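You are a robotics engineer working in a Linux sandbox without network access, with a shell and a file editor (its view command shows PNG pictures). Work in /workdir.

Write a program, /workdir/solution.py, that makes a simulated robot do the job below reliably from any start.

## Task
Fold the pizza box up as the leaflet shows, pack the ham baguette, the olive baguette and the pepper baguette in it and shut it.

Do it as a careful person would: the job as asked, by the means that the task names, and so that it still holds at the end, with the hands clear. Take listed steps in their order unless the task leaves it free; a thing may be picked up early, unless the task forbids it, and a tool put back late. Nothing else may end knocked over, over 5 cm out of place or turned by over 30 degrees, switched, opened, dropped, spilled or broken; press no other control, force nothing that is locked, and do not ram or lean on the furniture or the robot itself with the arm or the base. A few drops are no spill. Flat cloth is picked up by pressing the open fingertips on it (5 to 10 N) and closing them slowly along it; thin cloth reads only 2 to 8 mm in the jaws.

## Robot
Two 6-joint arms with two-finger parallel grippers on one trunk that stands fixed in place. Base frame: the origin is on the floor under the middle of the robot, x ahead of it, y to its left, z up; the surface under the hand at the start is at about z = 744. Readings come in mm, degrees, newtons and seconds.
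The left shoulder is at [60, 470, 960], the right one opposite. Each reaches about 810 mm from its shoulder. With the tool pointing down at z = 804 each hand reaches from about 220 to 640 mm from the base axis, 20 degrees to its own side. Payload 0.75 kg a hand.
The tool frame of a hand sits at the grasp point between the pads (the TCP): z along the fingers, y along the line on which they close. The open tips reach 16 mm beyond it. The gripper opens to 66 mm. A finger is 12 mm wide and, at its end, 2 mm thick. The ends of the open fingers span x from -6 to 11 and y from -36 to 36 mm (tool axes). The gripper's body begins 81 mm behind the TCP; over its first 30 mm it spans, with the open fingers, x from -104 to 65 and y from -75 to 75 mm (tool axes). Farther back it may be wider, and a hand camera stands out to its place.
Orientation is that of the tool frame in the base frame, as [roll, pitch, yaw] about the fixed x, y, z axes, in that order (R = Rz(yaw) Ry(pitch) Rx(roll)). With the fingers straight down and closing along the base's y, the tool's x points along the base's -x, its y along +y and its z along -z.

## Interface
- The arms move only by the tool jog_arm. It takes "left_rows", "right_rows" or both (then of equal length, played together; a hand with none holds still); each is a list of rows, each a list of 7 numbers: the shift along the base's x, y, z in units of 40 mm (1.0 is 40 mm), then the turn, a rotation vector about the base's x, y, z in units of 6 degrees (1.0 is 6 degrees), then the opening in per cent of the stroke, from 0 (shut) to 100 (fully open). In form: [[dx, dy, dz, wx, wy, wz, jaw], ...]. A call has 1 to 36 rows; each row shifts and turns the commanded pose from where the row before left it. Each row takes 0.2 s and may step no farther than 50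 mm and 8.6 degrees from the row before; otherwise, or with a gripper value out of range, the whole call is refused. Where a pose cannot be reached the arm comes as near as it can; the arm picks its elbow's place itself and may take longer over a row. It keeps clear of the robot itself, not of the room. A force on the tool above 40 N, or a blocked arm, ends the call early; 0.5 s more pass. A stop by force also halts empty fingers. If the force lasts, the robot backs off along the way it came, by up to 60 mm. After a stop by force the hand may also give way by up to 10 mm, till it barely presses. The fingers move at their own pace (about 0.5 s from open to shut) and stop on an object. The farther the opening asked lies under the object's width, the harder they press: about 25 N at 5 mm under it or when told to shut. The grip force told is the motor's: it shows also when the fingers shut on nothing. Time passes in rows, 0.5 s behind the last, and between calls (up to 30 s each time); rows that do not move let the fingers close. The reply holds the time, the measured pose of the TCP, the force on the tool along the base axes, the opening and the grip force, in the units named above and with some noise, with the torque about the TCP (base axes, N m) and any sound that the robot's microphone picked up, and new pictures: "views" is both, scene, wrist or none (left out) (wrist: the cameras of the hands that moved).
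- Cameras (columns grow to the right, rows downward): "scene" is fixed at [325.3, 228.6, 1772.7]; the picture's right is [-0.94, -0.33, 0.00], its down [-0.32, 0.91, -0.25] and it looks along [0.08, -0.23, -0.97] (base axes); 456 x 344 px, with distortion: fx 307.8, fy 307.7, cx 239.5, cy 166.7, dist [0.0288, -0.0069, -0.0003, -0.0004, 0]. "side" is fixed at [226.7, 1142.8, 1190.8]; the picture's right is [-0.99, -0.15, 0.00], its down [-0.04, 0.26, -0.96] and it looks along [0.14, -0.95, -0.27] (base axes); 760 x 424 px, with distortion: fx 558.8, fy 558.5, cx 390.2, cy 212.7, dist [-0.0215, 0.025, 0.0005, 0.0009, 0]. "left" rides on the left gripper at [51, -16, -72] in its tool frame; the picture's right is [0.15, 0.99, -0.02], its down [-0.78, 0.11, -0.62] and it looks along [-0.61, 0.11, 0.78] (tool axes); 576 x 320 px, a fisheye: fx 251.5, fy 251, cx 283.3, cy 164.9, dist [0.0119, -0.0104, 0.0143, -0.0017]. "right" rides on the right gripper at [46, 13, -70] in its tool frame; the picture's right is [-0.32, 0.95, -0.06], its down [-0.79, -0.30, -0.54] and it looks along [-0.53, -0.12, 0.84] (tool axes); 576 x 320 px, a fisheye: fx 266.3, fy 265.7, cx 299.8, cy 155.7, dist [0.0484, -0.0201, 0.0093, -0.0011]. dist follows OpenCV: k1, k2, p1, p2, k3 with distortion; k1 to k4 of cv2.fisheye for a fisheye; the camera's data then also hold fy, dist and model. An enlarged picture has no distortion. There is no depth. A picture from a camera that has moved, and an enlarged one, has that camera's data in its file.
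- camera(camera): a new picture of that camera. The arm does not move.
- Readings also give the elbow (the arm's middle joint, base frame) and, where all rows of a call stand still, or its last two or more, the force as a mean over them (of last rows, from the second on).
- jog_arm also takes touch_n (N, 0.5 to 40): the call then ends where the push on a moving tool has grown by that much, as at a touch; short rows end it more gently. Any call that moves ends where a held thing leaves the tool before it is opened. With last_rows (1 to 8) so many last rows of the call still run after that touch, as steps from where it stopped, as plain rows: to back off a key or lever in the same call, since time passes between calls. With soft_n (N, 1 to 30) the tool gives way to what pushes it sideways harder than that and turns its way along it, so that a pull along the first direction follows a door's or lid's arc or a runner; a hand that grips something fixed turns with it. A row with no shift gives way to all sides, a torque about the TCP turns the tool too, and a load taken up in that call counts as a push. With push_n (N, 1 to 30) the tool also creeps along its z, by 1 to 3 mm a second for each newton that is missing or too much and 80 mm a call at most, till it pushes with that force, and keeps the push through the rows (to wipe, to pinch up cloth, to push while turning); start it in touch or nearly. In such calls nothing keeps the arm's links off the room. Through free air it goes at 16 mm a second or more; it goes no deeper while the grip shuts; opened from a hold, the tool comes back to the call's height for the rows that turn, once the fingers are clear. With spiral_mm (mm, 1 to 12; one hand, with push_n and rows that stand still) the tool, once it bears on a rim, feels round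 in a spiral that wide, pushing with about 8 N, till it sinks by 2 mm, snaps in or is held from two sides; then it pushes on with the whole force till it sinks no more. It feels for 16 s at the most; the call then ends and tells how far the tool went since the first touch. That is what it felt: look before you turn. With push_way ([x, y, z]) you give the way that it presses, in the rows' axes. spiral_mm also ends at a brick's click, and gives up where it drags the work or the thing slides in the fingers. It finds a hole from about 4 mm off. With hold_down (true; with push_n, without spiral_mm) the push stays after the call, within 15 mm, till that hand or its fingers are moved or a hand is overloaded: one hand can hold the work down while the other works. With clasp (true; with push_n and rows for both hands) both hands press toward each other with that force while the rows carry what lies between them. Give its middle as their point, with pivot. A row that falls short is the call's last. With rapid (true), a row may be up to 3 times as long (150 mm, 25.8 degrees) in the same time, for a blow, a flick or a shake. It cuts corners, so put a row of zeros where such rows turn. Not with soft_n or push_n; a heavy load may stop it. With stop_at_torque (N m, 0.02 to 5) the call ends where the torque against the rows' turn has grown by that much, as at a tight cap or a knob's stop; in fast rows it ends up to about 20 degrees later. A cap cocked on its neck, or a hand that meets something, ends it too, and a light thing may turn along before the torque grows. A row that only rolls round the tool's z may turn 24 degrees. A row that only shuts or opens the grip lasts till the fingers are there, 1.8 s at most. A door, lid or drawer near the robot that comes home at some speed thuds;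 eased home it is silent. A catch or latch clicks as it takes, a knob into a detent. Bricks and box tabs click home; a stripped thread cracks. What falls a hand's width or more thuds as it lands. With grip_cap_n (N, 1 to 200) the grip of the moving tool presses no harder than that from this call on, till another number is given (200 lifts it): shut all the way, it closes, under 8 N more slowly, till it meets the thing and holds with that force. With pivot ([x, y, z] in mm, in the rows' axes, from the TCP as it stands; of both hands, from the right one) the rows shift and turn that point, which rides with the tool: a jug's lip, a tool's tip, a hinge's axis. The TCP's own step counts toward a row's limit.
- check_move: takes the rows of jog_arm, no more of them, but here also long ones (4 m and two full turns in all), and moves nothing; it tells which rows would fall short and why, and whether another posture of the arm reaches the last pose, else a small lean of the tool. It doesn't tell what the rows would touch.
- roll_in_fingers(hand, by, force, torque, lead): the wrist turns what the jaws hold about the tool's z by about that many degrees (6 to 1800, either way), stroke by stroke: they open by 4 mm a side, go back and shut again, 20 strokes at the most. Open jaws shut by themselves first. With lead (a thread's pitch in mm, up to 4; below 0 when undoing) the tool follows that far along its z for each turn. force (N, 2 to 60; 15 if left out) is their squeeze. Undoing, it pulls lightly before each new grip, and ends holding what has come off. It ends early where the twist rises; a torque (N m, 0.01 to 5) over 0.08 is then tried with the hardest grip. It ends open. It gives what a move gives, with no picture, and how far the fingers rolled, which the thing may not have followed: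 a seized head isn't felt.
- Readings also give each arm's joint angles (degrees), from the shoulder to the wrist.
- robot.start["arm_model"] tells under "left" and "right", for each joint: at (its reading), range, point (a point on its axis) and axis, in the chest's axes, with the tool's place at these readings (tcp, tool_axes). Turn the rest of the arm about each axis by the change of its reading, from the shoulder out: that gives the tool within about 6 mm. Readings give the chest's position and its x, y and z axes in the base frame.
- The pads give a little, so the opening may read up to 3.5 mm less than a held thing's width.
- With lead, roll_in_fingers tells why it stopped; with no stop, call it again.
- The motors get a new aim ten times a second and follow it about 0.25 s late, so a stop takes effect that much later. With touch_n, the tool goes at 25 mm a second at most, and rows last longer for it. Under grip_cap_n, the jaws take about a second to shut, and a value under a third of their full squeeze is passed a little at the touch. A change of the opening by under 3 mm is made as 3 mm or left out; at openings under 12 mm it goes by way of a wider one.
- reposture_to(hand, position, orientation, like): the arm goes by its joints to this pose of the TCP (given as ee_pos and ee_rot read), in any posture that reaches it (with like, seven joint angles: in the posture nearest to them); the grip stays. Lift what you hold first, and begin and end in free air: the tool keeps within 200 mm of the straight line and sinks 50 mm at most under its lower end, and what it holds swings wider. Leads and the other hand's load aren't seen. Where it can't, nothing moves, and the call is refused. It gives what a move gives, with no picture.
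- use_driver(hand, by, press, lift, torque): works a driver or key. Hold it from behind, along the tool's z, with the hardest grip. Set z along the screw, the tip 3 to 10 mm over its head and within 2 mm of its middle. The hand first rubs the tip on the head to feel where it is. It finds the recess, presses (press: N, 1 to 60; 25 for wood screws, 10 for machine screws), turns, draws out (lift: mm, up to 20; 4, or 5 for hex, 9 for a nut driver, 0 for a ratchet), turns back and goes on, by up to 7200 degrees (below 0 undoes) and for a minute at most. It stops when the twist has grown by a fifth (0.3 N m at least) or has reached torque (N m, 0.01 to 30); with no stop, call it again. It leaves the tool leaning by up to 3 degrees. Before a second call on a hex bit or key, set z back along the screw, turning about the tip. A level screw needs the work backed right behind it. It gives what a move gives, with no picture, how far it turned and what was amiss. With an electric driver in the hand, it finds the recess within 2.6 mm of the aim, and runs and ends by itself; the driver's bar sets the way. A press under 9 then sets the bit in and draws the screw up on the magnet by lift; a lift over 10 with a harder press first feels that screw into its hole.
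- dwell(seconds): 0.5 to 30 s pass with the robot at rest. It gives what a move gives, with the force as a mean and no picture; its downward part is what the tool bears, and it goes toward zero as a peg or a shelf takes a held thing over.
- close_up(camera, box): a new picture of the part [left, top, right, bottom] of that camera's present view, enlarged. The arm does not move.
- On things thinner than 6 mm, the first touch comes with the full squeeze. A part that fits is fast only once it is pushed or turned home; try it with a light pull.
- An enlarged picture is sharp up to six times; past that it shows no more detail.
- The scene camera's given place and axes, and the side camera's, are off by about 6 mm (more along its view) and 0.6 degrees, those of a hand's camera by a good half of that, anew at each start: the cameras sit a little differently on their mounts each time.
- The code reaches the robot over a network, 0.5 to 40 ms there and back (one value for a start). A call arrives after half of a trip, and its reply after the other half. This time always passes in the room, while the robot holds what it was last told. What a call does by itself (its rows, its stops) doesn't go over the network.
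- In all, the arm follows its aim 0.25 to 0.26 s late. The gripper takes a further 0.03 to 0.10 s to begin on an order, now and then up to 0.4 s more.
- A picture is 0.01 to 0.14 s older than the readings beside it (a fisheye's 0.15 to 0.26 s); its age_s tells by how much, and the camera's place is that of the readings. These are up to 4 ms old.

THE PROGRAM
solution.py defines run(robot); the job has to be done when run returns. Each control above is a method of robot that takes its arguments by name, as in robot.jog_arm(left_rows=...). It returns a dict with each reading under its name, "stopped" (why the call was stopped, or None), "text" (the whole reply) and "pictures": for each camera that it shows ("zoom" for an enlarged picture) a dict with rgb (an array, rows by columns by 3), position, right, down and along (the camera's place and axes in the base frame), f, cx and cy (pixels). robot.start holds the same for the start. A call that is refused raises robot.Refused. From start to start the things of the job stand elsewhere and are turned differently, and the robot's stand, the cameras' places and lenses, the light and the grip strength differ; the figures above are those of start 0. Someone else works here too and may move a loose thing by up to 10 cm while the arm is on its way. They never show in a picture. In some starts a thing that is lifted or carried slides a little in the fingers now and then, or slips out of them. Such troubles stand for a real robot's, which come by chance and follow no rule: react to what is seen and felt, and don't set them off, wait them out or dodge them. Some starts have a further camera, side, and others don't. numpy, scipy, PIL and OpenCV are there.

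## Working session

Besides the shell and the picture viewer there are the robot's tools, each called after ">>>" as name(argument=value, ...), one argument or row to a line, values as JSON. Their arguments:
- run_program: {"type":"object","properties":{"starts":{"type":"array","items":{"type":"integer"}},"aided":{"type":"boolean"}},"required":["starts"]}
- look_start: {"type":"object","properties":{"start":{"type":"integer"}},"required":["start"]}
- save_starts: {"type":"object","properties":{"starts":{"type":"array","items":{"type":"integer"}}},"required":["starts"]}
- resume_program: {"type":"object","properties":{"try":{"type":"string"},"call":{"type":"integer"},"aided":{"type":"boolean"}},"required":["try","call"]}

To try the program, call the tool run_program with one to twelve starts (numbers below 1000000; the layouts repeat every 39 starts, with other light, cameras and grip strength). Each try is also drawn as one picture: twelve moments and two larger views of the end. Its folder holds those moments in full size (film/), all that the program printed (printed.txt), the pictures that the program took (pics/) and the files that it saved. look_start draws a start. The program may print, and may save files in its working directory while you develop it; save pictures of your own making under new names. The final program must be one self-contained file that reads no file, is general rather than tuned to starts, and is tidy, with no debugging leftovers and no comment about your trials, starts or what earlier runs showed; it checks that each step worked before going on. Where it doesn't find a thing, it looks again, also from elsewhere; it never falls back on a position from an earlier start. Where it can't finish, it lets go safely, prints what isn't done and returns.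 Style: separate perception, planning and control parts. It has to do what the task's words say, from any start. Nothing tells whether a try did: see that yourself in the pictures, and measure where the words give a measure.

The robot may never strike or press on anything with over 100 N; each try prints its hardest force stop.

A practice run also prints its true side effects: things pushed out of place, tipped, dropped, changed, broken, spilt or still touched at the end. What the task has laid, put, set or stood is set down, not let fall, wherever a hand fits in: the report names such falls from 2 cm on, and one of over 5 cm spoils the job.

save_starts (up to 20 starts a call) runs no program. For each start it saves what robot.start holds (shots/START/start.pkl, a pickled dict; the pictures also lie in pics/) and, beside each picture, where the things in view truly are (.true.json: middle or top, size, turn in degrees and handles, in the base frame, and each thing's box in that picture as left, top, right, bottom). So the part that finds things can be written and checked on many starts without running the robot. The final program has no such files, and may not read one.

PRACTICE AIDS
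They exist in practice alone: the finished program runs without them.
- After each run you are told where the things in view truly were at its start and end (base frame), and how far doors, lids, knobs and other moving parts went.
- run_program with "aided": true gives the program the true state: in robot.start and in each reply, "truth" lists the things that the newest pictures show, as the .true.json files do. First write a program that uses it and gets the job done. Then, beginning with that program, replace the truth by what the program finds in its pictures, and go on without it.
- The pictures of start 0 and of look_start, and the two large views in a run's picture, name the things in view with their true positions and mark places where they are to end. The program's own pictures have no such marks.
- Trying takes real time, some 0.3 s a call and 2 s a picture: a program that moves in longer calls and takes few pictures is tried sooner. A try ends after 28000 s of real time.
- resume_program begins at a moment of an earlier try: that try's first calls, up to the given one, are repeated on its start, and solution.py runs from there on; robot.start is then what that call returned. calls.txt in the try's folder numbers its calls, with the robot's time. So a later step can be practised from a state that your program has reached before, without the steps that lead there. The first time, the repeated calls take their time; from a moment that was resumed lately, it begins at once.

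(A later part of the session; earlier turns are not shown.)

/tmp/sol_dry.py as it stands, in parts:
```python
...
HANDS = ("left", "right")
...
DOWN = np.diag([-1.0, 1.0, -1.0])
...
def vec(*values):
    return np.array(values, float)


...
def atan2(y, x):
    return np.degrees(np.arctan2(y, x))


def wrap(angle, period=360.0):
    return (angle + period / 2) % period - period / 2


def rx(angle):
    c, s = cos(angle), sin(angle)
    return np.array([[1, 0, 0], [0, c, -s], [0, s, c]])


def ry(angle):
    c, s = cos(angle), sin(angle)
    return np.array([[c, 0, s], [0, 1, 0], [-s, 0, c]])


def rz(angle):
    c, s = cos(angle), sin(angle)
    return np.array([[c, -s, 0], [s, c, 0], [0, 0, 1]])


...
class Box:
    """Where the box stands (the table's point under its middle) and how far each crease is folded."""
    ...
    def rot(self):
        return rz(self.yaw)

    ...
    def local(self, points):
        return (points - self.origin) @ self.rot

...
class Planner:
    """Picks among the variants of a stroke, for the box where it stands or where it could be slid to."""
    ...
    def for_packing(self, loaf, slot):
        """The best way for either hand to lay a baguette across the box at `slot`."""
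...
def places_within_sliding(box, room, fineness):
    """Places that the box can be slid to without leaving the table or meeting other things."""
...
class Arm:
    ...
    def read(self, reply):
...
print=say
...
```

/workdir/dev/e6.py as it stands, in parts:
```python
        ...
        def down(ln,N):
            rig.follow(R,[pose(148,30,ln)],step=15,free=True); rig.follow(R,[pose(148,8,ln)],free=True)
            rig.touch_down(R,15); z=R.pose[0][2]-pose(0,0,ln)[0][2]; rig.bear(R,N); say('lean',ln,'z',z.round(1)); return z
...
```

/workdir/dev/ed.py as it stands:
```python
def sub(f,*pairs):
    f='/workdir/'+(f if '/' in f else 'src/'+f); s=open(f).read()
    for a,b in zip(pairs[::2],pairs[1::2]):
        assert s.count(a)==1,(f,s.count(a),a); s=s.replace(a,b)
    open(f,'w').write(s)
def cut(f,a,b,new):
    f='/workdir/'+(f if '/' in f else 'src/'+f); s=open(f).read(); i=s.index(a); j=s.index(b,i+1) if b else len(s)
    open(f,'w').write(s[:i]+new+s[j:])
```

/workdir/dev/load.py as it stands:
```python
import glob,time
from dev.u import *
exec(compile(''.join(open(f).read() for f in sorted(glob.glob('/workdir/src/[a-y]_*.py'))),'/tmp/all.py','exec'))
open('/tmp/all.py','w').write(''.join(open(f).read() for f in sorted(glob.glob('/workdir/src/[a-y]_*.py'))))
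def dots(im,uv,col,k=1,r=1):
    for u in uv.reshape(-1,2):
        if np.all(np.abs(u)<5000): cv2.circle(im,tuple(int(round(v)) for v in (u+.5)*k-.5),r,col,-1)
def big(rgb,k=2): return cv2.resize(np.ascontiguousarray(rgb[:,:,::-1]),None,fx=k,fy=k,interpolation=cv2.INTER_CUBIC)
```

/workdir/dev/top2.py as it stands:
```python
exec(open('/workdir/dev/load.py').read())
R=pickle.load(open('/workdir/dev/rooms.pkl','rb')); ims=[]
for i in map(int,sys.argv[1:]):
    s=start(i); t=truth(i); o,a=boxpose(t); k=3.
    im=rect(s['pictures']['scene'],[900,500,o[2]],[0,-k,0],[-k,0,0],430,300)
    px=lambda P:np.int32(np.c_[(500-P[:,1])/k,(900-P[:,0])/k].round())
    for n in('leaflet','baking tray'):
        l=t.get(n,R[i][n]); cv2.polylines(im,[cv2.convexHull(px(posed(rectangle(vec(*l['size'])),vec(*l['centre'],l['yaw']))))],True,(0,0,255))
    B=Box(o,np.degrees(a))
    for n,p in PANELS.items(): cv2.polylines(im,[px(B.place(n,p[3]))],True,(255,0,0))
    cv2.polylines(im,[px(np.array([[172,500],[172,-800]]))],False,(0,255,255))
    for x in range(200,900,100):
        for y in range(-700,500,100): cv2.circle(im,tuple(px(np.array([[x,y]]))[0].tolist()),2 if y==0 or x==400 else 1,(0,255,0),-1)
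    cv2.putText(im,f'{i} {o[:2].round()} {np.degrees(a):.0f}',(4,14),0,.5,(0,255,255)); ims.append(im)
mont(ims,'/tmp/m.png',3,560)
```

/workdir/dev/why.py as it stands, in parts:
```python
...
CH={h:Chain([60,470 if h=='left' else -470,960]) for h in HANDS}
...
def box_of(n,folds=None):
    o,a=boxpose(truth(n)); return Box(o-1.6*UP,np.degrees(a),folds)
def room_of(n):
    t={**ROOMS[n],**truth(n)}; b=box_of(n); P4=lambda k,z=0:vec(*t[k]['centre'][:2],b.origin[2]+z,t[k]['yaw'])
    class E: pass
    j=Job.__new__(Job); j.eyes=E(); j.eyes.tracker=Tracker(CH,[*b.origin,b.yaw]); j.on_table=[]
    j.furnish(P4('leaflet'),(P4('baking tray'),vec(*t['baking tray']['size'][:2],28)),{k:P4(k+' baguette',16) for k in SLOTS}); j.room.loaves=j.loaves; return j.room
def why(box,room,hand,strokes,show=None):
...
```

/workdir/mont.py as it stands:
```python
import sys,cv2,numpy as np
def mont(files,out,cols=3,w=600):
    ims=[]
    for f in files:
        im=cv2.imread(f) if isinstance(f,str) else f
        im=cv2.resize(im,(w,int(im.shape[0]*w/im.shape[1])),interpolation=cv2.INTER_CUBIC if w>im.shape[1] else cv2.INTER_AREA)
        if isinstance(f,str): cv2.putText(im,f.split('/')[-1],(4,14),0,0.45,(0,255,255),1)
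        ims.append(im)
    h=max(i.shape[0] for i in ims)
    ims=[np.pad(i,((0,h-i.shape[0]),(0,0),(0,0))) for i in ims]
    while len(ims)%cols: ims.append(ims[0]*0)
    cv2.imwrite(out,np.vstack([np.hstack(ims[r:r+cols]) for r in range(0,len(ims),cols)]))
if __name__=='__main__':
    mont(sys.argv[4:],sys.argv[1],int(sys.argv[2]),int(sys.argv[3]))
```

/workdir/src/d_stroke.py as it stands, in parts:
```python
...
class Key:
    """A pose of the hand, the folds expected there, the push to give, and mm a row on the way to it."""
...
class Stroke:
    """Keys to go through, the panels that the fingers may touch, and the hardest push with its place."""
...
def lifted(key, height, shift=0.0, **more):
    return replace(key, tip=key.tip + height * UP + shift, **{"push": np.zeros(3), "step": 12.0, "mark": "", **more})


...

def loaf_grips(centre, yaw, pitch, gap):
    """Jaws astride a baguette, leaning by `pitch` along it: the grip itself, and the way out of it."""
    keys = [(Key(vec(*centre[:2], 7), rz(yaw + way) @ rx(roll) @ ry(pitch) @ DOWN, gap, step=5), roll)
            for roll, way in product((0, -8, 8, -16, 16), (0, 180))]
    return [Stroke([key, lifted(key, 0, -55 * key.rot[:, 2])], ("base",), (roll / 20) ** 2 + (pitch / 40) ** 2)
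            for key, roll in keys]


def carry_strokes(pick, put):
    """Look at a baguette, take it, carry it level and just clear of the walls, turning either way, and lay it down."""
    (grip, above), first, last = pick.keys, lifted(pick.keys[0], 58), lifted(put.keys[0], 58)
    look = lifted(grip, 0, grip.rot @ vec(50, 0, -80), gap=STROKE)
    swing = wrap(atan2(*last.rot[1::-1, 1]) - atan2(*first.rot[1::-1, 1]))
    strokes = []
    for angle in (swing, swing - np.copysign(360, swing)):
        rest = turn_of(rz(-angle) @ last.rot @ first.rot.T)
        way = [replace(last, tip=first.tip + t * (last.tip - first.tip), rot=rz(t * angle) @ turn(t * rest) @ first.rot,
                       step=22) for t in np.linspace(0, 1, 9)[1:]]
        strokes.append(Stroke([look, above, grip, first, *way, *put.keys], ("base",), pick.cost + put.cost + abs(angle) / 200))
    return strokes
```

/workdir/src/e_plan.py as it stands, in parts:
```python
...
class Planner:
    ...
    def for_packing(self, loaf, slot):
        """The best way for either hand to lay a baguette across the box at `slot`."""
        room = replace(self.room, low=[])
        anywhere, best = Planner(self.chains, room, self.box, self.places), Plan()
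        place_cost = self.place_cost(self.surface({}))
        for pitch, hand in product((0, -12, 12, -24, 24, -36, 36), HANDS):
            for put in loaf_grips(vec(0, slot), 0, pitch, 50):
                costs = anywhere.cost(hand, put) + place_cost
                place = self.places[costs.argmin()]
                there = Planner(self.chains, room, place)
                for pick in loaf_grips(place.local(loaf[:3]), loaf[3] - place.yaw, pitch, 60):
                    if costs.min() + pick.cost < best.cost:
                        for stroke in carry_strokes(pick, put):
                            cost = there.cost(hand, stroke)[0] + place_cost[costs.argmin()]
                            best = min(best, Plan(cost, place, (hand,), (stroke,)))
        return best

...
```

>>> resume_program(
  try="050_start21",
  call=358,
  aided=true,
)

```text
start 21: the program ran to its end; ended at 794 s after 92 calls; force stops 0; side effects: none; picture: runs/051_start21/film.png
truly, at the start (base frame, mm): pizza box middle [355.0, -60.0, 748.0], turned 171.0 degrees; ham baguette middle [499.0, 243.0, 760.0], turned -113.0 degrees; pizza box inside top [355.0, -62.0, 749.0], turned 171.0 degrees; olive baguette middle [333.0, 329.0, 760.0], turned 86.0 degrees; pepper baguette middle [428.0, 274.0, 760.0], turned -122.0 degrees; pizza box front wall middle [373.0, 60.0, 748.0], turned to -0.0 degrees (shut 90.0, open 0.0); pizza box wall top middle [377.0, 87.0, 748.0], turned to -0.0 degrees (shut 90.0, open 0.0); pizza box right side middle [241.0, -43.0, 748.0], turned to 0.0 degrees (shut 90.0, open 0.0); pizza box left side middle [469.0, -77.0, 748.0], turned to 0.0 degrees (shut 90.0, open 0.0); baking tray middle [415.0, 285.0, 751.0], turned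 -119.0 degrees; pizza box inner wall middle [381.0, 113.0, 748.0], turned to 0.0 degrees (shut 90.0, open 0.0); pizza box right front ear middle [259.0, 78.0, 748.0], turned to -0.0 degrees (shut 90.0, open 0.0); pizza box left front ear middle [487.0, 44.0, 748.0], turned to -0.0 degrees (shut 90.0, open 0.0); pizza box back wall middle [337.0, -179.0, 748.0], turned to -0.0 degrees (shut 90.0, open 0.0); pizza box right back ear middle [223.0, -162.0, 748.0], turned to 0.0 degrees (shut 90.0, open 0.0); pizza box left back ear middle [451.0, -196.0, 748.0], turned to 0.0 degrees (shut 90.0, open 0.0)
truly, at the end (base frame, mm): pizza box middle [332.0, 21.0, 748.0], turned 171.0 degrees; ham baguette middle [342.0, 76.0, 759.0], turned 172.0 degrees; pizza box inside top [332.0, 19.0, 749.0], turned 171.0 degrees; olive baguette middle [331.0, 19.0, 759.0], turned 170.0 degrees; pepper baguette middle [323.0, -40.0, 759.0], turned 171.0 degrees; baking tray middle [414.0, 285.0, 751.0], turned -119.0 degrees; pizza box wall top middle [347.0, 113.0, 796.0], turned to 79.8 degrees (shut 90.0, open 0.0); leaflet middle [659.0, -186.0, 879.0], turned -106.0 degrees; pizza box front wall middle [347.0, 116.0, 772.0], turned to 89.5 degrees (shut 90.0, open 0.0); pizza box left front ear middle [409.0, 103.0, 772.0], turned to 89.6 degrees (shut 90.0, open 0.0); pizza box lid flap middle [346.0, 105.0, 780.0], turned to 89.0 degrees (shut 90.0, open 0.0); pizza box inner wall middle [346.0, 109.0, 773.0], turned to 99.2 degrees (shut 90.0, open 0.0); pizza box right front ear middle [285.0, 123.0, 772.0], turned to 89.6 degrees (shut 90.0, open 0.0); pizza box left back ear middle [381.0, -82.0, 772.0], turned to 89.4 degrees (shut 90.0, open 0.0); pizza box back wall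 middle [317.0, -76.0, 772.0], turned to 88.1 degrees (shut 90.0, open 0.0)
truly, parts that move: pizza box front wall turns from 90 (shut) to 0 (open) degrees: -0 at the start, -0 to 93.5 on the way, 89.5 at the end; pizza box wall top turns from 90 (shut) to 0 (open) degrees: -0 at the start, -0 to 98.5 on the way, 79.8 at the end; pizza box right side turns from 90 (shut) to 0 (open) degrees: 0 at the start, 0 to 148.7 on the way, 88.7 at the end; pizza box left side turns from 90 (shut) to 0 (open) degrees: 0 at the start, 0 to 159.5 on the way, 89.3 at the end; pizza box inner wall turns from 90 (shut) to 0 (open) degrees: 0 at the start, 0 to 109.5 on the way, 99.2 at the end; pizza box right front ear turns from 90 (shut) to 0 (open) degrees: -0 at the start, -36 to 125.9 on the way, 89.6 at the end; pizza box left front ear turns from 90 (shut) to 0 (open) degrees: -0 at the start, -74.2 to 134.2 on the way, 89.6 at the end; pizza box back wall turns from 90 (shut) to 0 (open) degrees: -0 at the start, -0.2 to 90.5 on the way, 88.1 at the end
```

```bash
cd /workdir && ./show 051_start21 | cut -c1-120 | grep -v "^[0-9]* [a-z]* *box [0-9]"; ./py mont.py /tmp/m.png 4 380 $(ls runs/051_start21/s_*.png | sort -V | sed -n '1,2p;4p;6p;8p;11p') $(ls runs/051_start21/pics/*_left.png | sed -n '1,2p') $(ls runs/051_start21/pics/*_zoom.png | sed -n '2p;11p') $(ls runs/051_start21/pics/*_zoom.png | tail -1)  $(ls runs/051_start21/pics/*_left.png | tail -1)
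```

```text
360 s203/207 d -9 0 -2 0 
362 room 2s -15,-6,-2 -2,-5,0 151 h-9,3,0 o-11,1,1 p-10,0,-0
== 362 packing the ham baguette
 plan for_packing P=1 0.1s 1.9 [322. 23.] -9 left sc1.0
365 loaf [-0.4 -0.8 0. 0.5]
367 end t649 box=331,23,-9 Rs=89 Ls=89 Rfe=90 Lfe=90 fw=90 wt=80 iw=99 Lw=95 flap=51 | 0 0 -2 w44 g3 p0
372 s173/181 l36/46 d -9 0 -2 0 
373 end t658 box=332,22,-9 Rbe=88 Lbe=87 bw=35 | 2 -2 5 w44 g2 p0
377 s205/208 d -8 0 -2 1 flap:55/51
379 room 3s -15,-6,-2 -2,-5,0 151 h-9,1,0 o-11,1,1 p-10,1,-0
== 379 packing the olive baguette
 plan for_packing P=1 0.2s 0.4 [324. 19.] -9 left sc0.4
382 loaf [ 1.1 1.1 0. -0.5]
384 end t679 box=332,19,-10 | -1 -2 -2 w44 g4 p0
389 s188/192 l41/47 d -9 0 -2 0 flap:55/51
390 end t687 | 0 0 0 w44 g4 p0
394 s206/209 d -9 0 -2 0 flap:55/51
396 room 3s -15,-6,-2 -2,-4,0 151 h-9,-0,0 o-9,1,0 p-9,1,-0
== 396 packing the pepper baguette
 plan for_packing P=1 0.1s 0.3 [324. 18.] -9 left sc0.3
399 loaf [-0.4 -0.4 0. 0.5]
401 end t708 box=333,18,-9 | -1 0 -1 w44 g4 p0
406 s181/184 l28/35 d -9 0 -2 0 flap:56/51
407 end t717 | 0 -1 1 w44 g3 p0
411 s206/209 d -8 0 -2 1 flap:56/51
413 room 2s -15,-6,-2 -2,-4,0 151 h-8,0,-1 o-9,1,0 p-8,0,-0
== 413 shutting the box
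 plan in_turn P=1 0.0s 2.7 [324. 18.] -9 left sc0 sc0.5 sc0.0
418 s200/208 l51/52 r41/44 d -9 0 -2 0 
419 over t736 box=331,14,-9 Rw=90 | 1 0 1 w66 g0 p0
421 halt t740 lid=5 | -2 -1 -1 w66 g0 p0
422 halt t743 lid=12 | -2 -3 -1 w66 g0 p0
423 halt t744 lid=32 | -2 -1 1 w66 g0 p0
424 halt t746 Lbe=90 bw=90 lid=42 | -1 0 2 w66 g0 p0
425 halt t747 lid=52 | -2 0 2 w66 g0 p0
426 over t748 lid=63 | -3 0 0 w66 g0 p2
428 end t750 | 0 -1 0 w66 g0 p0
430 over t758 lid=69 flap=54 | 0 -1 0 w60 g0 p0
432 over t762 box=331,17,-9 Rbe=90 flap=60 | -2 -3 -2 w66 g0 p0
434 halt t763 box=332,18,-9 flap=79 | 1 0 1 w54 g1 p3
435 halt t764 lid=71 flap=95 | 0 0 2 w49 g2 p5
436 halt t766 lid=75 flap=109 | 0 -2 0 w44 g1 p6
437 halt t767 box=332,19,-9 lid=80 flap=113 | 0 -2 1 w42 g3 p6
438 halt t769 box=332,20,-9 flap=95 | 0 -3 2 w52 g1 p0
439 set t772 box=332,21,-9 lid=89 flap=91 | 1 -2 3 w63 g0 p6
442 halt t779 | 1 -2 0 w63 g0 p0
443 end t781 | 1 0 0 w63 g0 p0
444 end t782 bw=88 flap=89 | -2 0 0 w66 g0 p0
450 s97/97 l29/29 r13/13 d -9 0 -2 0 far wing:90/95
 fold back: 88 (89) true 88
 fold lid: 91 (51) true 90
 fold flap: 131 (2) true 89
 fold far wing: 143 (0) true 95
 fold near wing: 83 (7) true 90
450 s145/145 l29/29 r13/13 d -9 0 -2 0 far wing:90/95 near wing:83/90
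The box is folded, packed and shut.
```

View /tmp/m.png

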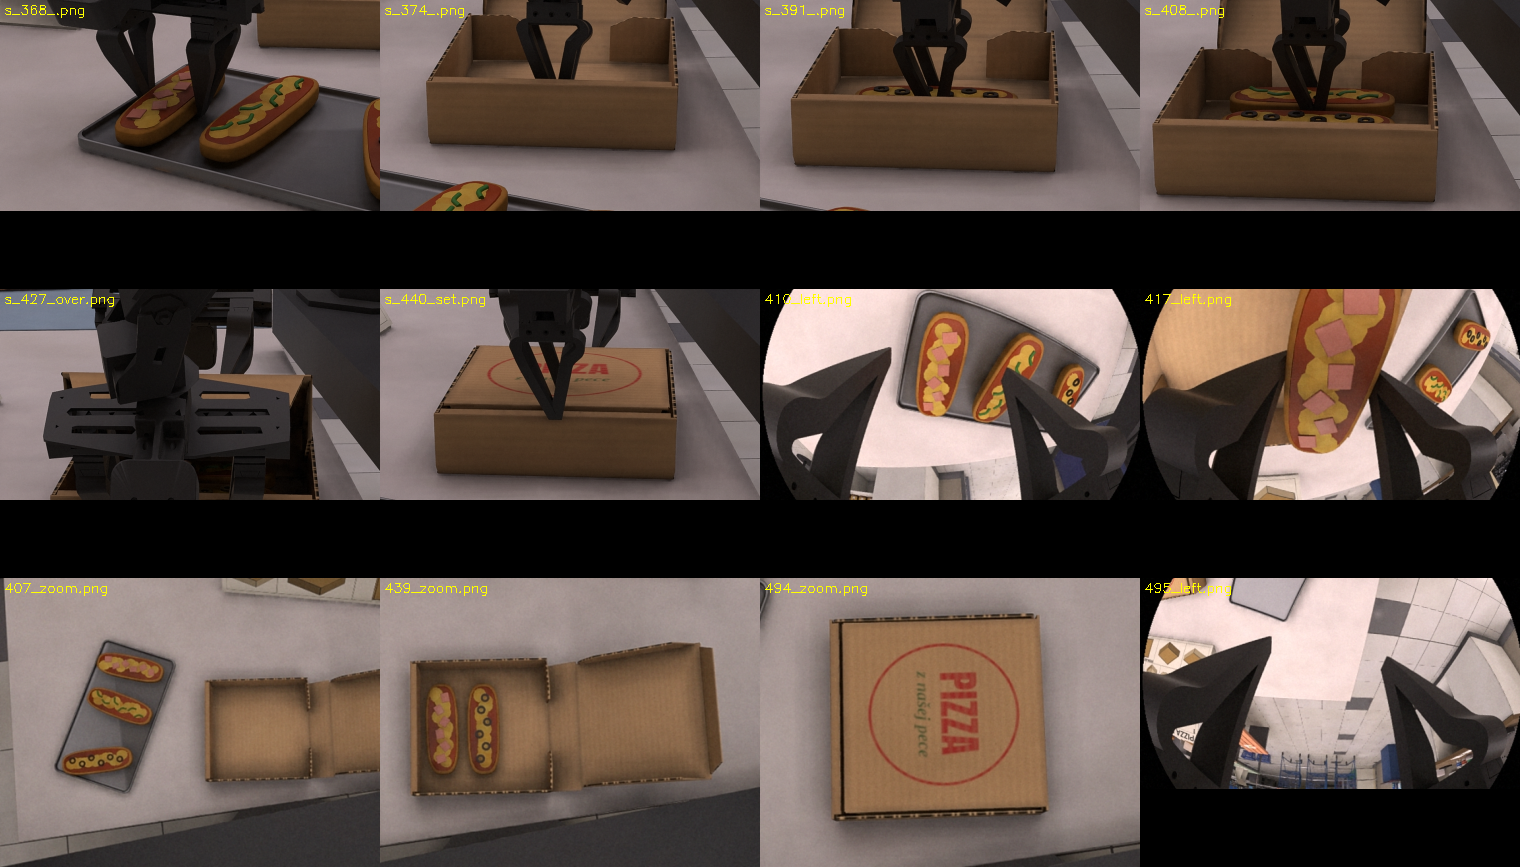

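```bash
cd /workdir && for i in $(seq 57); do pgrep -f dev/dry.py >/dev/null || break; sleep 10; done; cat /tmp/dryall.txt | cut -c1-170
```

```text
0: near:3.0 ear:4.3 lid:1.7 wing:2.7 |  656 s; cpu 40
1: near:3.9 ear:1.7 ear:4.2 ear:3.6 ear:4.2 lid:1.9 for_packing:2.9 |  664 s; cpu 47
2: near:4.5 ear:1.9 front:1.8 front:3.5 ear:4.2 ear:4.0 ear:4.2 wing:2.6 in_turn:4.1 |  719 s; cpu 53
3: near:3.6 ear:1.8 ear:4.3 ear:3.9 ear:4.3 |  651 s; cpu 52
4: near:27.8 near:23.1 near:None near:24.9 near:23.5 near:22.8 ear:5.5 ear:2.5 ear:1.6 ear:4.5 ear:3.8 ear:4.5 for_packing:None for_packing:None for_packing:None for_pack
5: near:5.0 far:2.3 near:4.4 ear:2.5 front:2.4 ear:4.7 ear:3.8 ear:4.7 wing:2.6 wing:3.1 for_packing:3.9 in_turn:4.1 |  726 s; cpu 53
6: near:3.2 front:1.9 ear:4.7 ear:3.3 ear:4.7 lid:3.3 wing:3.0 in_turn:3.8 |  702 s; cpu 125
7: near:1.4 far:2.8 far:3.4 ear:1.4 ear:3.2 lid:1.5 wing:3.3 |  664 s; cpu 51
8: near:5.3 ear:4.9 ear:3.6 ear:3.5 front:2.8 ear:4.7 ear:3.9 ear:4.7 wing:3.0 for_packing:3.2 in_turn:4.6 |  713 s; cpu 36
9: near:2.7 far:3.7 far:4.5 ear:1.4 front:1.8 ear:4.0 ear:6.2 ear:6.2 ear:6.2 wing:3.1 |  700 s; cpu 87
10: near:4.7 ear:2.3 ear:3.7 ear:3.6 ear:3.7 wing:3.2 for_packing:3.5 in_turn:4.3 |  663 s; cpu 26
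11: near:4.0 ear:3.5 ear:4.5 ear:4.5 lid:2.2 wing:2.6 in_turn:3.7 |  675 s; cpu 48
12: near:1.5 far:2.1 far:3.8 ear:1.7 ear:3.8 ear:4.7 ear:4.7 lid:1.4 wing:3.2 |  689 s; cpu 62
13: near:4.9 ear:5.7 front:1.8 front:3.3 ear:4.3 ear:4.0 ear:4.3 wing:3.1 for_packing:6.7 for_packing:4.5 in_turn:3.8 |  702 s; cpu 46
14: near:3.9 ear:1.7 front:1.7 front:3.8 ear:4.4 ear:4.0 ear:4.4 in_turn:4.2 |  693 s; cpu 42
15: near:3.5 ear:1.8 ear:4.3 ear:3.9 ear:4.3 |  644 s; cpu 38
16: near:3.4 front:2.4 ear:4.2 lid:1.7 wing:3.0 for_packing:2.9 in_turn:3.9 |  691 s; cpu 41
17: near:4.1 ear:2.0 ear:5.7 ear:4.0 ear:5.7 wing:2.7 wing:2.9 |  680 s; cpu 30
18: near:None far:2.9 near:4.4 ear:2.3 front:2.7 ear:3.2 ear:3.7 ear:3.7 wing:3.4 |  675 s; cpu 51
19: near:3.7 ear:1.2 ear:3.8 lid:2.3 wing:2.7 |  662 s; cpu 33
20: near:9.3 near:7.9 near:6.4 near:6.9 ear:1.5 wing:3.2 for_packing:3.4 in_turn:3.8 |  682 s; cpu 130
21: near:3.8 ear:1.7 wing:2.8 wing:2.9 in_turn:3.4 |  654 s; cpu 37
22: near:3.4 ear:1.9 ear:4.2 ear:3.8 ear:4.2 wing:2.8 wing:2.8 |  676 s; cpu 43
23: near:3.9 ear:1.7 front:1.4 ear:4.4 ear:4.4 ear:4.4 |  672 s; cpu 44
24: near:2.1 far:2.6 far:3.4 ear:4.2 ear:3.8 ear:4.2 lid:1.5 wing:2.9 |  683 s; cpu 69
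25: near:13.6 near:7.0 near:5.4 ear:1.4 ear:4.1 ear:3.6 ear:4.1 lid:2.3 wing:2.7 |  672 s; cpu 108
26: near:5.4 ear:3.7 ear:2.5 ear:3.5 front:3.0 ear:4.7 ear:3.5 ear:4.7 ear:5.0 wing:2.7 wing:3.4 for_packing:5.2 in_turn:3.8 |  719 s; cpu 36
27: far:3.3 ear:1.3 front:1.8 front:3.4 ear:4.4 ear:3.9 ear:4.4 wing:3.3 for_packing:3.3 in_turn:3.8 |  714 s; cpu 51
28: near:4.3 front:1.4 ear:4.3 ear:4.7 ear:4.7 |  652 s; cpu 60
29: near:5.1 ear:4.6 ear:3.8 front:3.2 ear:3.5 wing:3.1 in_turn:3.6 |  666 s; cpu 27
30: near:3.3 ear:3.2 front:2.3 ear:3.4 wing:3.1 |  663 s; cpu 35
31: near:4.9 ear:4.6 ear:2.3 ear:4.2 front:3.1 ear:3.4 wing:3.1 for_packing:4.2 in_turn:4.0 |  684 s; cpu 30
32: near:7.3 near:5.2 ear:3.6 ear:2.3 front:1.6 front:2.6 ear:5.4 ear:4.0 ear:5.4 wing:3.0 for_packing:4.1 in_turn:3.9 |  699 s; cpu 100
33: far:2.9 front:3.0 wing:3.3 |  644 s; cpu 26
34: near:10.8 near:8.2 near:6.7 near:6.7 ear:1.5 front:2.5 ear:5.4 ear:4.1 ear:5.4 wing:2.8 wing:2.9 in_turn:3.5 |  695 s; cpu 102
35: far:3.1 front:2.0 ear:3.6 ear:5.5 ear:5.5 lid:1.2 wing:2.6 for_packing:3.3 |  686 s; cpu 62
36: near:3.8 ear:1.7 front:1.6 ear:4.4 ear:4.3 ear:4.4 wing:3.2 for_packing:3.4 |  686 s; cpu 34
37: near:19.4 near:16.9 near:24.5 near:17.0 near:19.4 near:19.4 ear:5.9 front:2.0 front:3.9 ear:4.1 ear:3.4 ear:4.1 wing:3.4 for_packing:None for_packing:6.5 in_turn:4.2 
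38: near:3.4 ear:1.6 ear:4.1 ear:3.5 ear:4.1 wing:2.9 for_packing:3.1 |  667 s; cpu 44
```

```bash
cd /workdir && grep -c "The box is folded" /tmp/dry/*.txt | grep ":0"; grep -A4 "== .* packing" /tmp/dry/4.txt | cut -c1-100; grep -A4 "== .* packing" /tmp/dry/37.txt | cut -c1-100; cat > /tmp/t.py <<'E'
exec(open('/workdir/dev/why.py').read())
for n in range(39):
    r=room_of(n)
    for k,p in r.loaves.items():
        d=p[:2]-(60,470)
        if np.hypot(*d)>560: print(n,k,p,'dist',np.hypot(*d).round(),'rel yaw',round(wrap(p[3]-atan2(d[1],d[0]),180)))
E
./py /tmp/t.py
```

```text
/tmp/dry/4.txt:0
/tmp/dry/out.txt:0
== 354 packing the ham baguette
 plan for_packing P=1 0.1s None
 plan for_packing P=125 0.2s None
 plan for_packing P=2036 0.7s None
Trouble in packing the ham baguette: the hands find no room
== 358 packing the ham baguette
 plan for_packing P=1 0.1s None
 plan for_packing P=460 0.2s None
 plan for_packing P=2199 0.6s 6.5 [298. -86.] -8 left sc1.3
 plan for_packing P=1 0.1s 4.8 [298. -86.] -8 left sc1.3
== 381 packing the olive baguette
 plan for_packing P=1 0.2s 1.0 [298. -86.] -8 left sc0.6
== 393 packing the pepper baguette
 plan for_packing P=1 0.2s 2.5 [298. -86.] -8 left sc1.5
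== 405 shutting the box
 plan in_turn P=1 0.1s 6.0 [298. -86.] -8 left sc1.0 sc1.0 sc0.0
 plan in_turn P=249 1.1s 4.2 [ 310. -110.] -8 left sc0.0 sc0.5 sc0.0
0 ham [591. 192. 760. -98.] dist 599.0 rel yaw -70
4 ham [547. -14. 758.  32.] dist 687.0 rel yaw 77
4 pepper [ 509.   58.  758. -173.] dist 609.0 rel yaw 50
6 olive [598. 202. 748.  46.] dist 601.0 rel yaw 72
8 ham [ 494.  108.  747. -140.] dist 565.0 rel yaw 80
13 pepper [ 518.   42.  753. -139.] dist 627.0 rel yaw 84
18 pepper [ 545.  131.  753. -104.] dist 592.0 rel yaw -69
30 ham [551. 200. 761. 104.] dist 560.0 rel yaw -47
32 pepper [478.  65. 763. -10.] dist 582.0 rel yaw 34
37 pepper [513.  49. 762.  75.] dist 618.0 rel yaw -62
```

```bash
cd /workdir && grep "^ plan" /tmp/dry/4.txt | grep "P=1 " | grep -v None | cut -c1-70 | tail -3; cat > /tmp/t.py <<'E'
exec(open('/workdir/dev/why.py').read())
r=room_of(4); b0=box_of(4); print(b0.origin,b0.yaw); b=Box([298,-100,b0.origin[2]],-8,OPEN); loaf=r.loaves['ham']; r2=replace(r,low=[])
for pitch in(-36,-24,24,36):
    print(pitch); why(b,r2,'right',loaf_grips(b.local(loaf[:3]),loaf[3]-b.yaw,pitch,60))
    if abs(pitch)==36: why(b,r2,'right',loaf_grips(vec(0,52),0,pitch,50))
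E
./py /tmp/t.py; ./py dev/top2.py 4 13 37
```

```text
 plan far wing P=1 0.3s 3.1 [318.  -5.] 9 right sc0.0 [  97. -257.] ho
 plan far wing P=1 0.3s 3.1 [318.  -5.] 9 right sc0.0 [  97. -257.] ho
 plan lid P=1 0.3s 0.0 [318.  -5.] 9 right sc0.0 [ -30. -296.] hold [-
[ 298. -197.  742.] -11.905194791674983
-36
variant 2 margin 9 0.0 [1.] | q, tip, gap, card, floor, room, inset
[[ 48  58  61 -31  31  36 235 120   7  60  20  16 123  56]
 [ 50  48  73 -34  31  40 206 104  51  60  20  60 130  82]]
variant 3 margin -15 0.0 [inf] | q, tip, gap, card, floor, room, inset
[[  46   54   69   34   77 -143    0   52    7   50  -12   17  107   66]
 [  43   52   64   32   85 -141   32   46   51   50   14   61  138   95]]
-24
variant 8 margin 5 0.19784584854598347 [1.] | q, tip, gap, card, floor, room, inset
[[ 39  62  50  17  43   1 235 120   7  60  48  16  89  55]
 [ 38  51  62  18  43  -1 226  95  55  60  53  64 101  60]]
24
variant 1 margin 3 1.910269552450452 [2.] | q, tip, gap, card, floor, room, inset
[[  45   64   44   -7   49 -164  235  120    7   60   20   29  114   55]
 [  45   53   56   -7   48 -163  217  105   57   60   49   79  131   70]]
36
variant 1 margin 3 0.4576470969665561 [3.] | q, tip, gap, card, floor, room, inset
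[[  46   57   63  -19   26 -152  235  120    7   60    6   23  110   55]
 [  47   46   76  -21   25 -149  210   99   51   60   21   67  122   77]]
variant 8 margin -3 0.0 [inf] | q, tip, gap, card, floor, room, inset
[[ 44  51  76  40  71  27   0  52   7  50   0  11 118  67]
 [ 41  48  73  37  78  29  32  40  50  50  16  54 143  99]]
```

View /tmp/m.png

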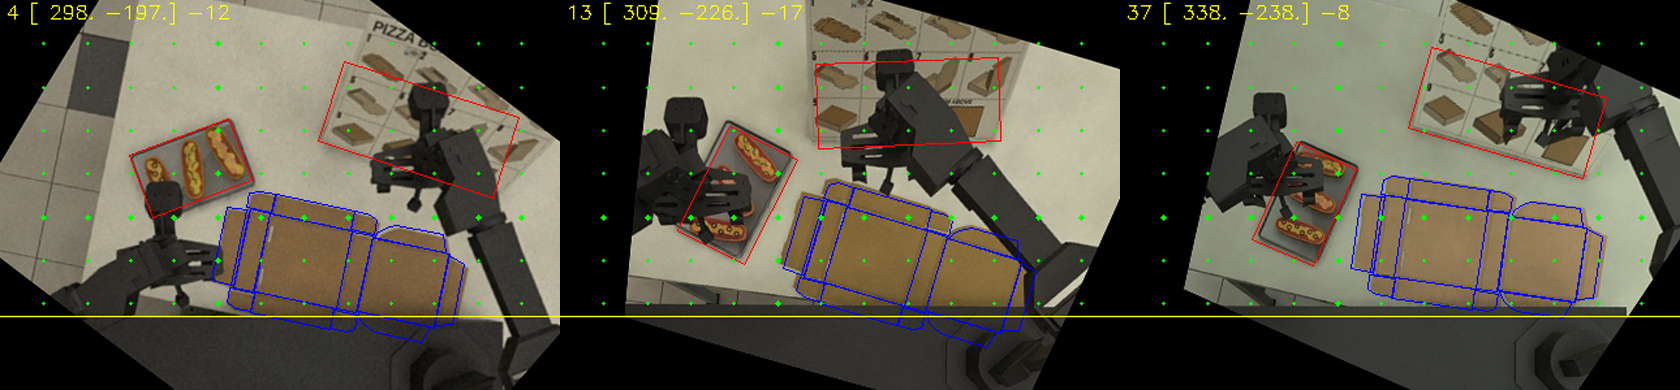

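```bash
cd /workdir && cat > /tmp/t.py <<'E'
exec(open('/workdir/dev/why.py').read())
r=room_of(4); b0=box_of(4); loaf=r.loaves['ham']; r2=replace(r,low=[])
for x,y,a in((298,-100,-8),(318,-5,9),(300,-150,0),(300,-60,20)):
    b=Box([x,y,b0.origin[2]],a,OPEN); print(Planner(CH,r,b).for_packing(loaf,52).cost)
b=Box([318,-5,b0.origin[2]],9,OPEN); P=np.array([(*p.origin[:2],p.yaw) for p in places_within_sliding(b,r,1)]); print(P.min(0),P.max(0))
b=Box([298,-100,b0.origin[2]],-8,OPEN)
why(b,r2,'right',[s for p in(-24,24) for a in loaf_grips(b.local(loaf[:3]),loaf[3]-b.yaw,p,60) for c in loaf_grips(vec(0,52),0,p,50) for s in carry_strokes(a,c)])
E
./py /tmp/t.py
```

```text
inf
13.13337437375022
inf
inf
[ 282. -101.  -18.] [378.  19.  36.]
variant 276 margin -3 inf [inf] | q, tip, gap, card, floor, room, inset
[[  41   59   36    4   60 -171  253  118  100   66   84  115  125   34]
 [  42   51   59    5   44 -171  222  100   57   60   49   72  121   65]
 [  42   62   47    4   45 -171  235  120    7   60   22   23  101   55]
 [  42   57   47    4   51 -170  235  120   65   60   57   81  125   55]
 [  42   52   57   10   49  169  205  111   65   50   58   84  132   83]
 [  42   48   65   16   47  147  176  103   65   50   46   86  141  108]
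 [  43   44   71   21   48  126  147   94   65   50   27   87  157  134]
 [  43   42   76   25   49  106  117   86   65   50    9   84  169  135]
 [  44   40   80   28   51   87   88   77   65   50   16   82  154  126]
 [  45   38   83   31   54   68   59   69   65   50   14   80  140  112]
 [  46   38   85   32   58   51   29   60   65   50   17   77  116   88]
 [  48   38   86   33   62   35    0   52   65   50   18   75   97   66]
 [  48   44   86   35   57   31    0   52    7   50    4   17   97   66]
 [  44   39   85   32   63   32   22   38   55   50   22   65  118   92]]
```

```bash
cd /workdir && cat > /tmp/e.py <<'E'
from ed import *
cut('d_stroke.py','def loaf_grips','    look = lifted','''def loaf_grips(centre, yaw, pitch, gap):
    """Jaws astride a baguette, leaning by `pitch` along it: the grip itself, and the way out of it."""
    strokes = []
    for roll, way in product((0, -8, 8, -16, 16), (0, 180)):
        key = Key(vec(*centre[:2], 7 + abs(roll) / 8), rz(yaw + way) @ rx(roll) @ ry(pitch) @ DOWN, gap, step=5)
        strokes.append(Stroke([key, lifted(key, 0, -55 * key.rot[:, 2])], ("base",), (roll / 18) ** 2 + (pitch / 36) ** 2))
    return strokes


def carry_strokes(pick, put, righting):
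    """Look at a baguette, take it, and carry it level just clear of the walls, turning either way.

    The hand rights itself by `righting` as it lays the baguette down, which then turns between the pads.
    """
    (grip, above), down = pick.keys, put.keys[0]
    first, last = lifted(grip, 61), lifted(down, 61, rot=down.rot @ ry(righting))
''')
sub('e_plan.py','product((0, -12, 12, -24, 24, -36, 36), HANDS)','product((0, -10, 10, -19, 19, -26, 26, -33, 33), HANDS)','loaf_grips(vec(0, slot), 0, pitch, 50)','loaf_grips(vec(0, slot), 0, 0.6 * pitch, 48)','carry_strokes(pick, put)','carry_strokes(pick, put, 0.4 * pitch)')
E
./py /tmp/e.py; ./mk dev/e20.py; ./dryall 4 37 13 0| cut -c1-250; grep -h "for_packing" /tmp/dry/{4,37,13,0}.txt | cut -c1-80
```

```text
4: near:27.8 near:23.1 near:None near:24.9 near:23.5 near:22.8 ear:5.5 ear:2.5 ear:1.6 ear:4.5 ear:3.8 ear:4.5 |  686 s; cpu 115
37: near:19.4 near:16.9 near:24.5 near:17.0 near:19.4 near:19.4 ear:5.9 front:2.0 front:3.9 ear:4.1 ear:3.4 ear:4.1 wing:3.4 for_packing:3.6 in_turn:4.3 |  712 s; cpu 106
13: near:4.9 ear:5.7 front:1.8 front:3.3 ear:4.3 ear:4.0 ear:4.3 wing:3.1 for_packing:5.5 for_packing:4.0 in_turn:3.7 |  703 s; cpu 38
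0: near:3.0 ear:4.3 lid:1.7 wing:2.7 |  656 s; cpu 40
 plan for_packing P=1 0.3s 3.1 [318.  -5.] 9 right sc1.8
 plan for_packing P=1 0.1s 0.1 [318.  -5.] 9 left sc0.1
 plan for_packing P=1 0.2s 0.5 [318.  -5.] 9 left sc0.5
 plan for_packing P=1 0.2s 3.6 [ 322. -126.] 7 right sc2.0
 plan for_packing P=460 0.4s 3.6 [ 322. -126.] 7 right sc2.0
 plan for_packing P=1 0.3s 0.7 [ 322. -126.] 7 right sc0.7
 plan for_packing P=1 0.5s 3.2 [ 322. -126.] 7 right sc2.7
 plan for_packing P=1 0.2s 8.3 [ 321. -106.] 10 right sc1.8
 plan for_packing P=355 0.4s 5.5 [309. -82.] -8 left sc1.7
 plan for_packing P=1 0.2s 4.0 [309. -82.] -8 left sc1.7
 plan for_packing P=1 0.3s 0.7 [309. -82.] -8 left sc0.7
 plan for_packing P=1 0.5s 4.0 [309. -82.] -8 left sc2.2
 plan for_packing P=253 0.9s 4.0 [309. -82.] -8 left sc2.2
 plan for_packing P=1 0.1s 1.9 [376.  29.] -2 left sc1.4
 plan for_packing P=1 0.2s 0.4 [376.  29.] -2 left sc0.4
 plan for_packing P=1 0.3s 0.6 [376.  29.] -2 left sc0.6
```

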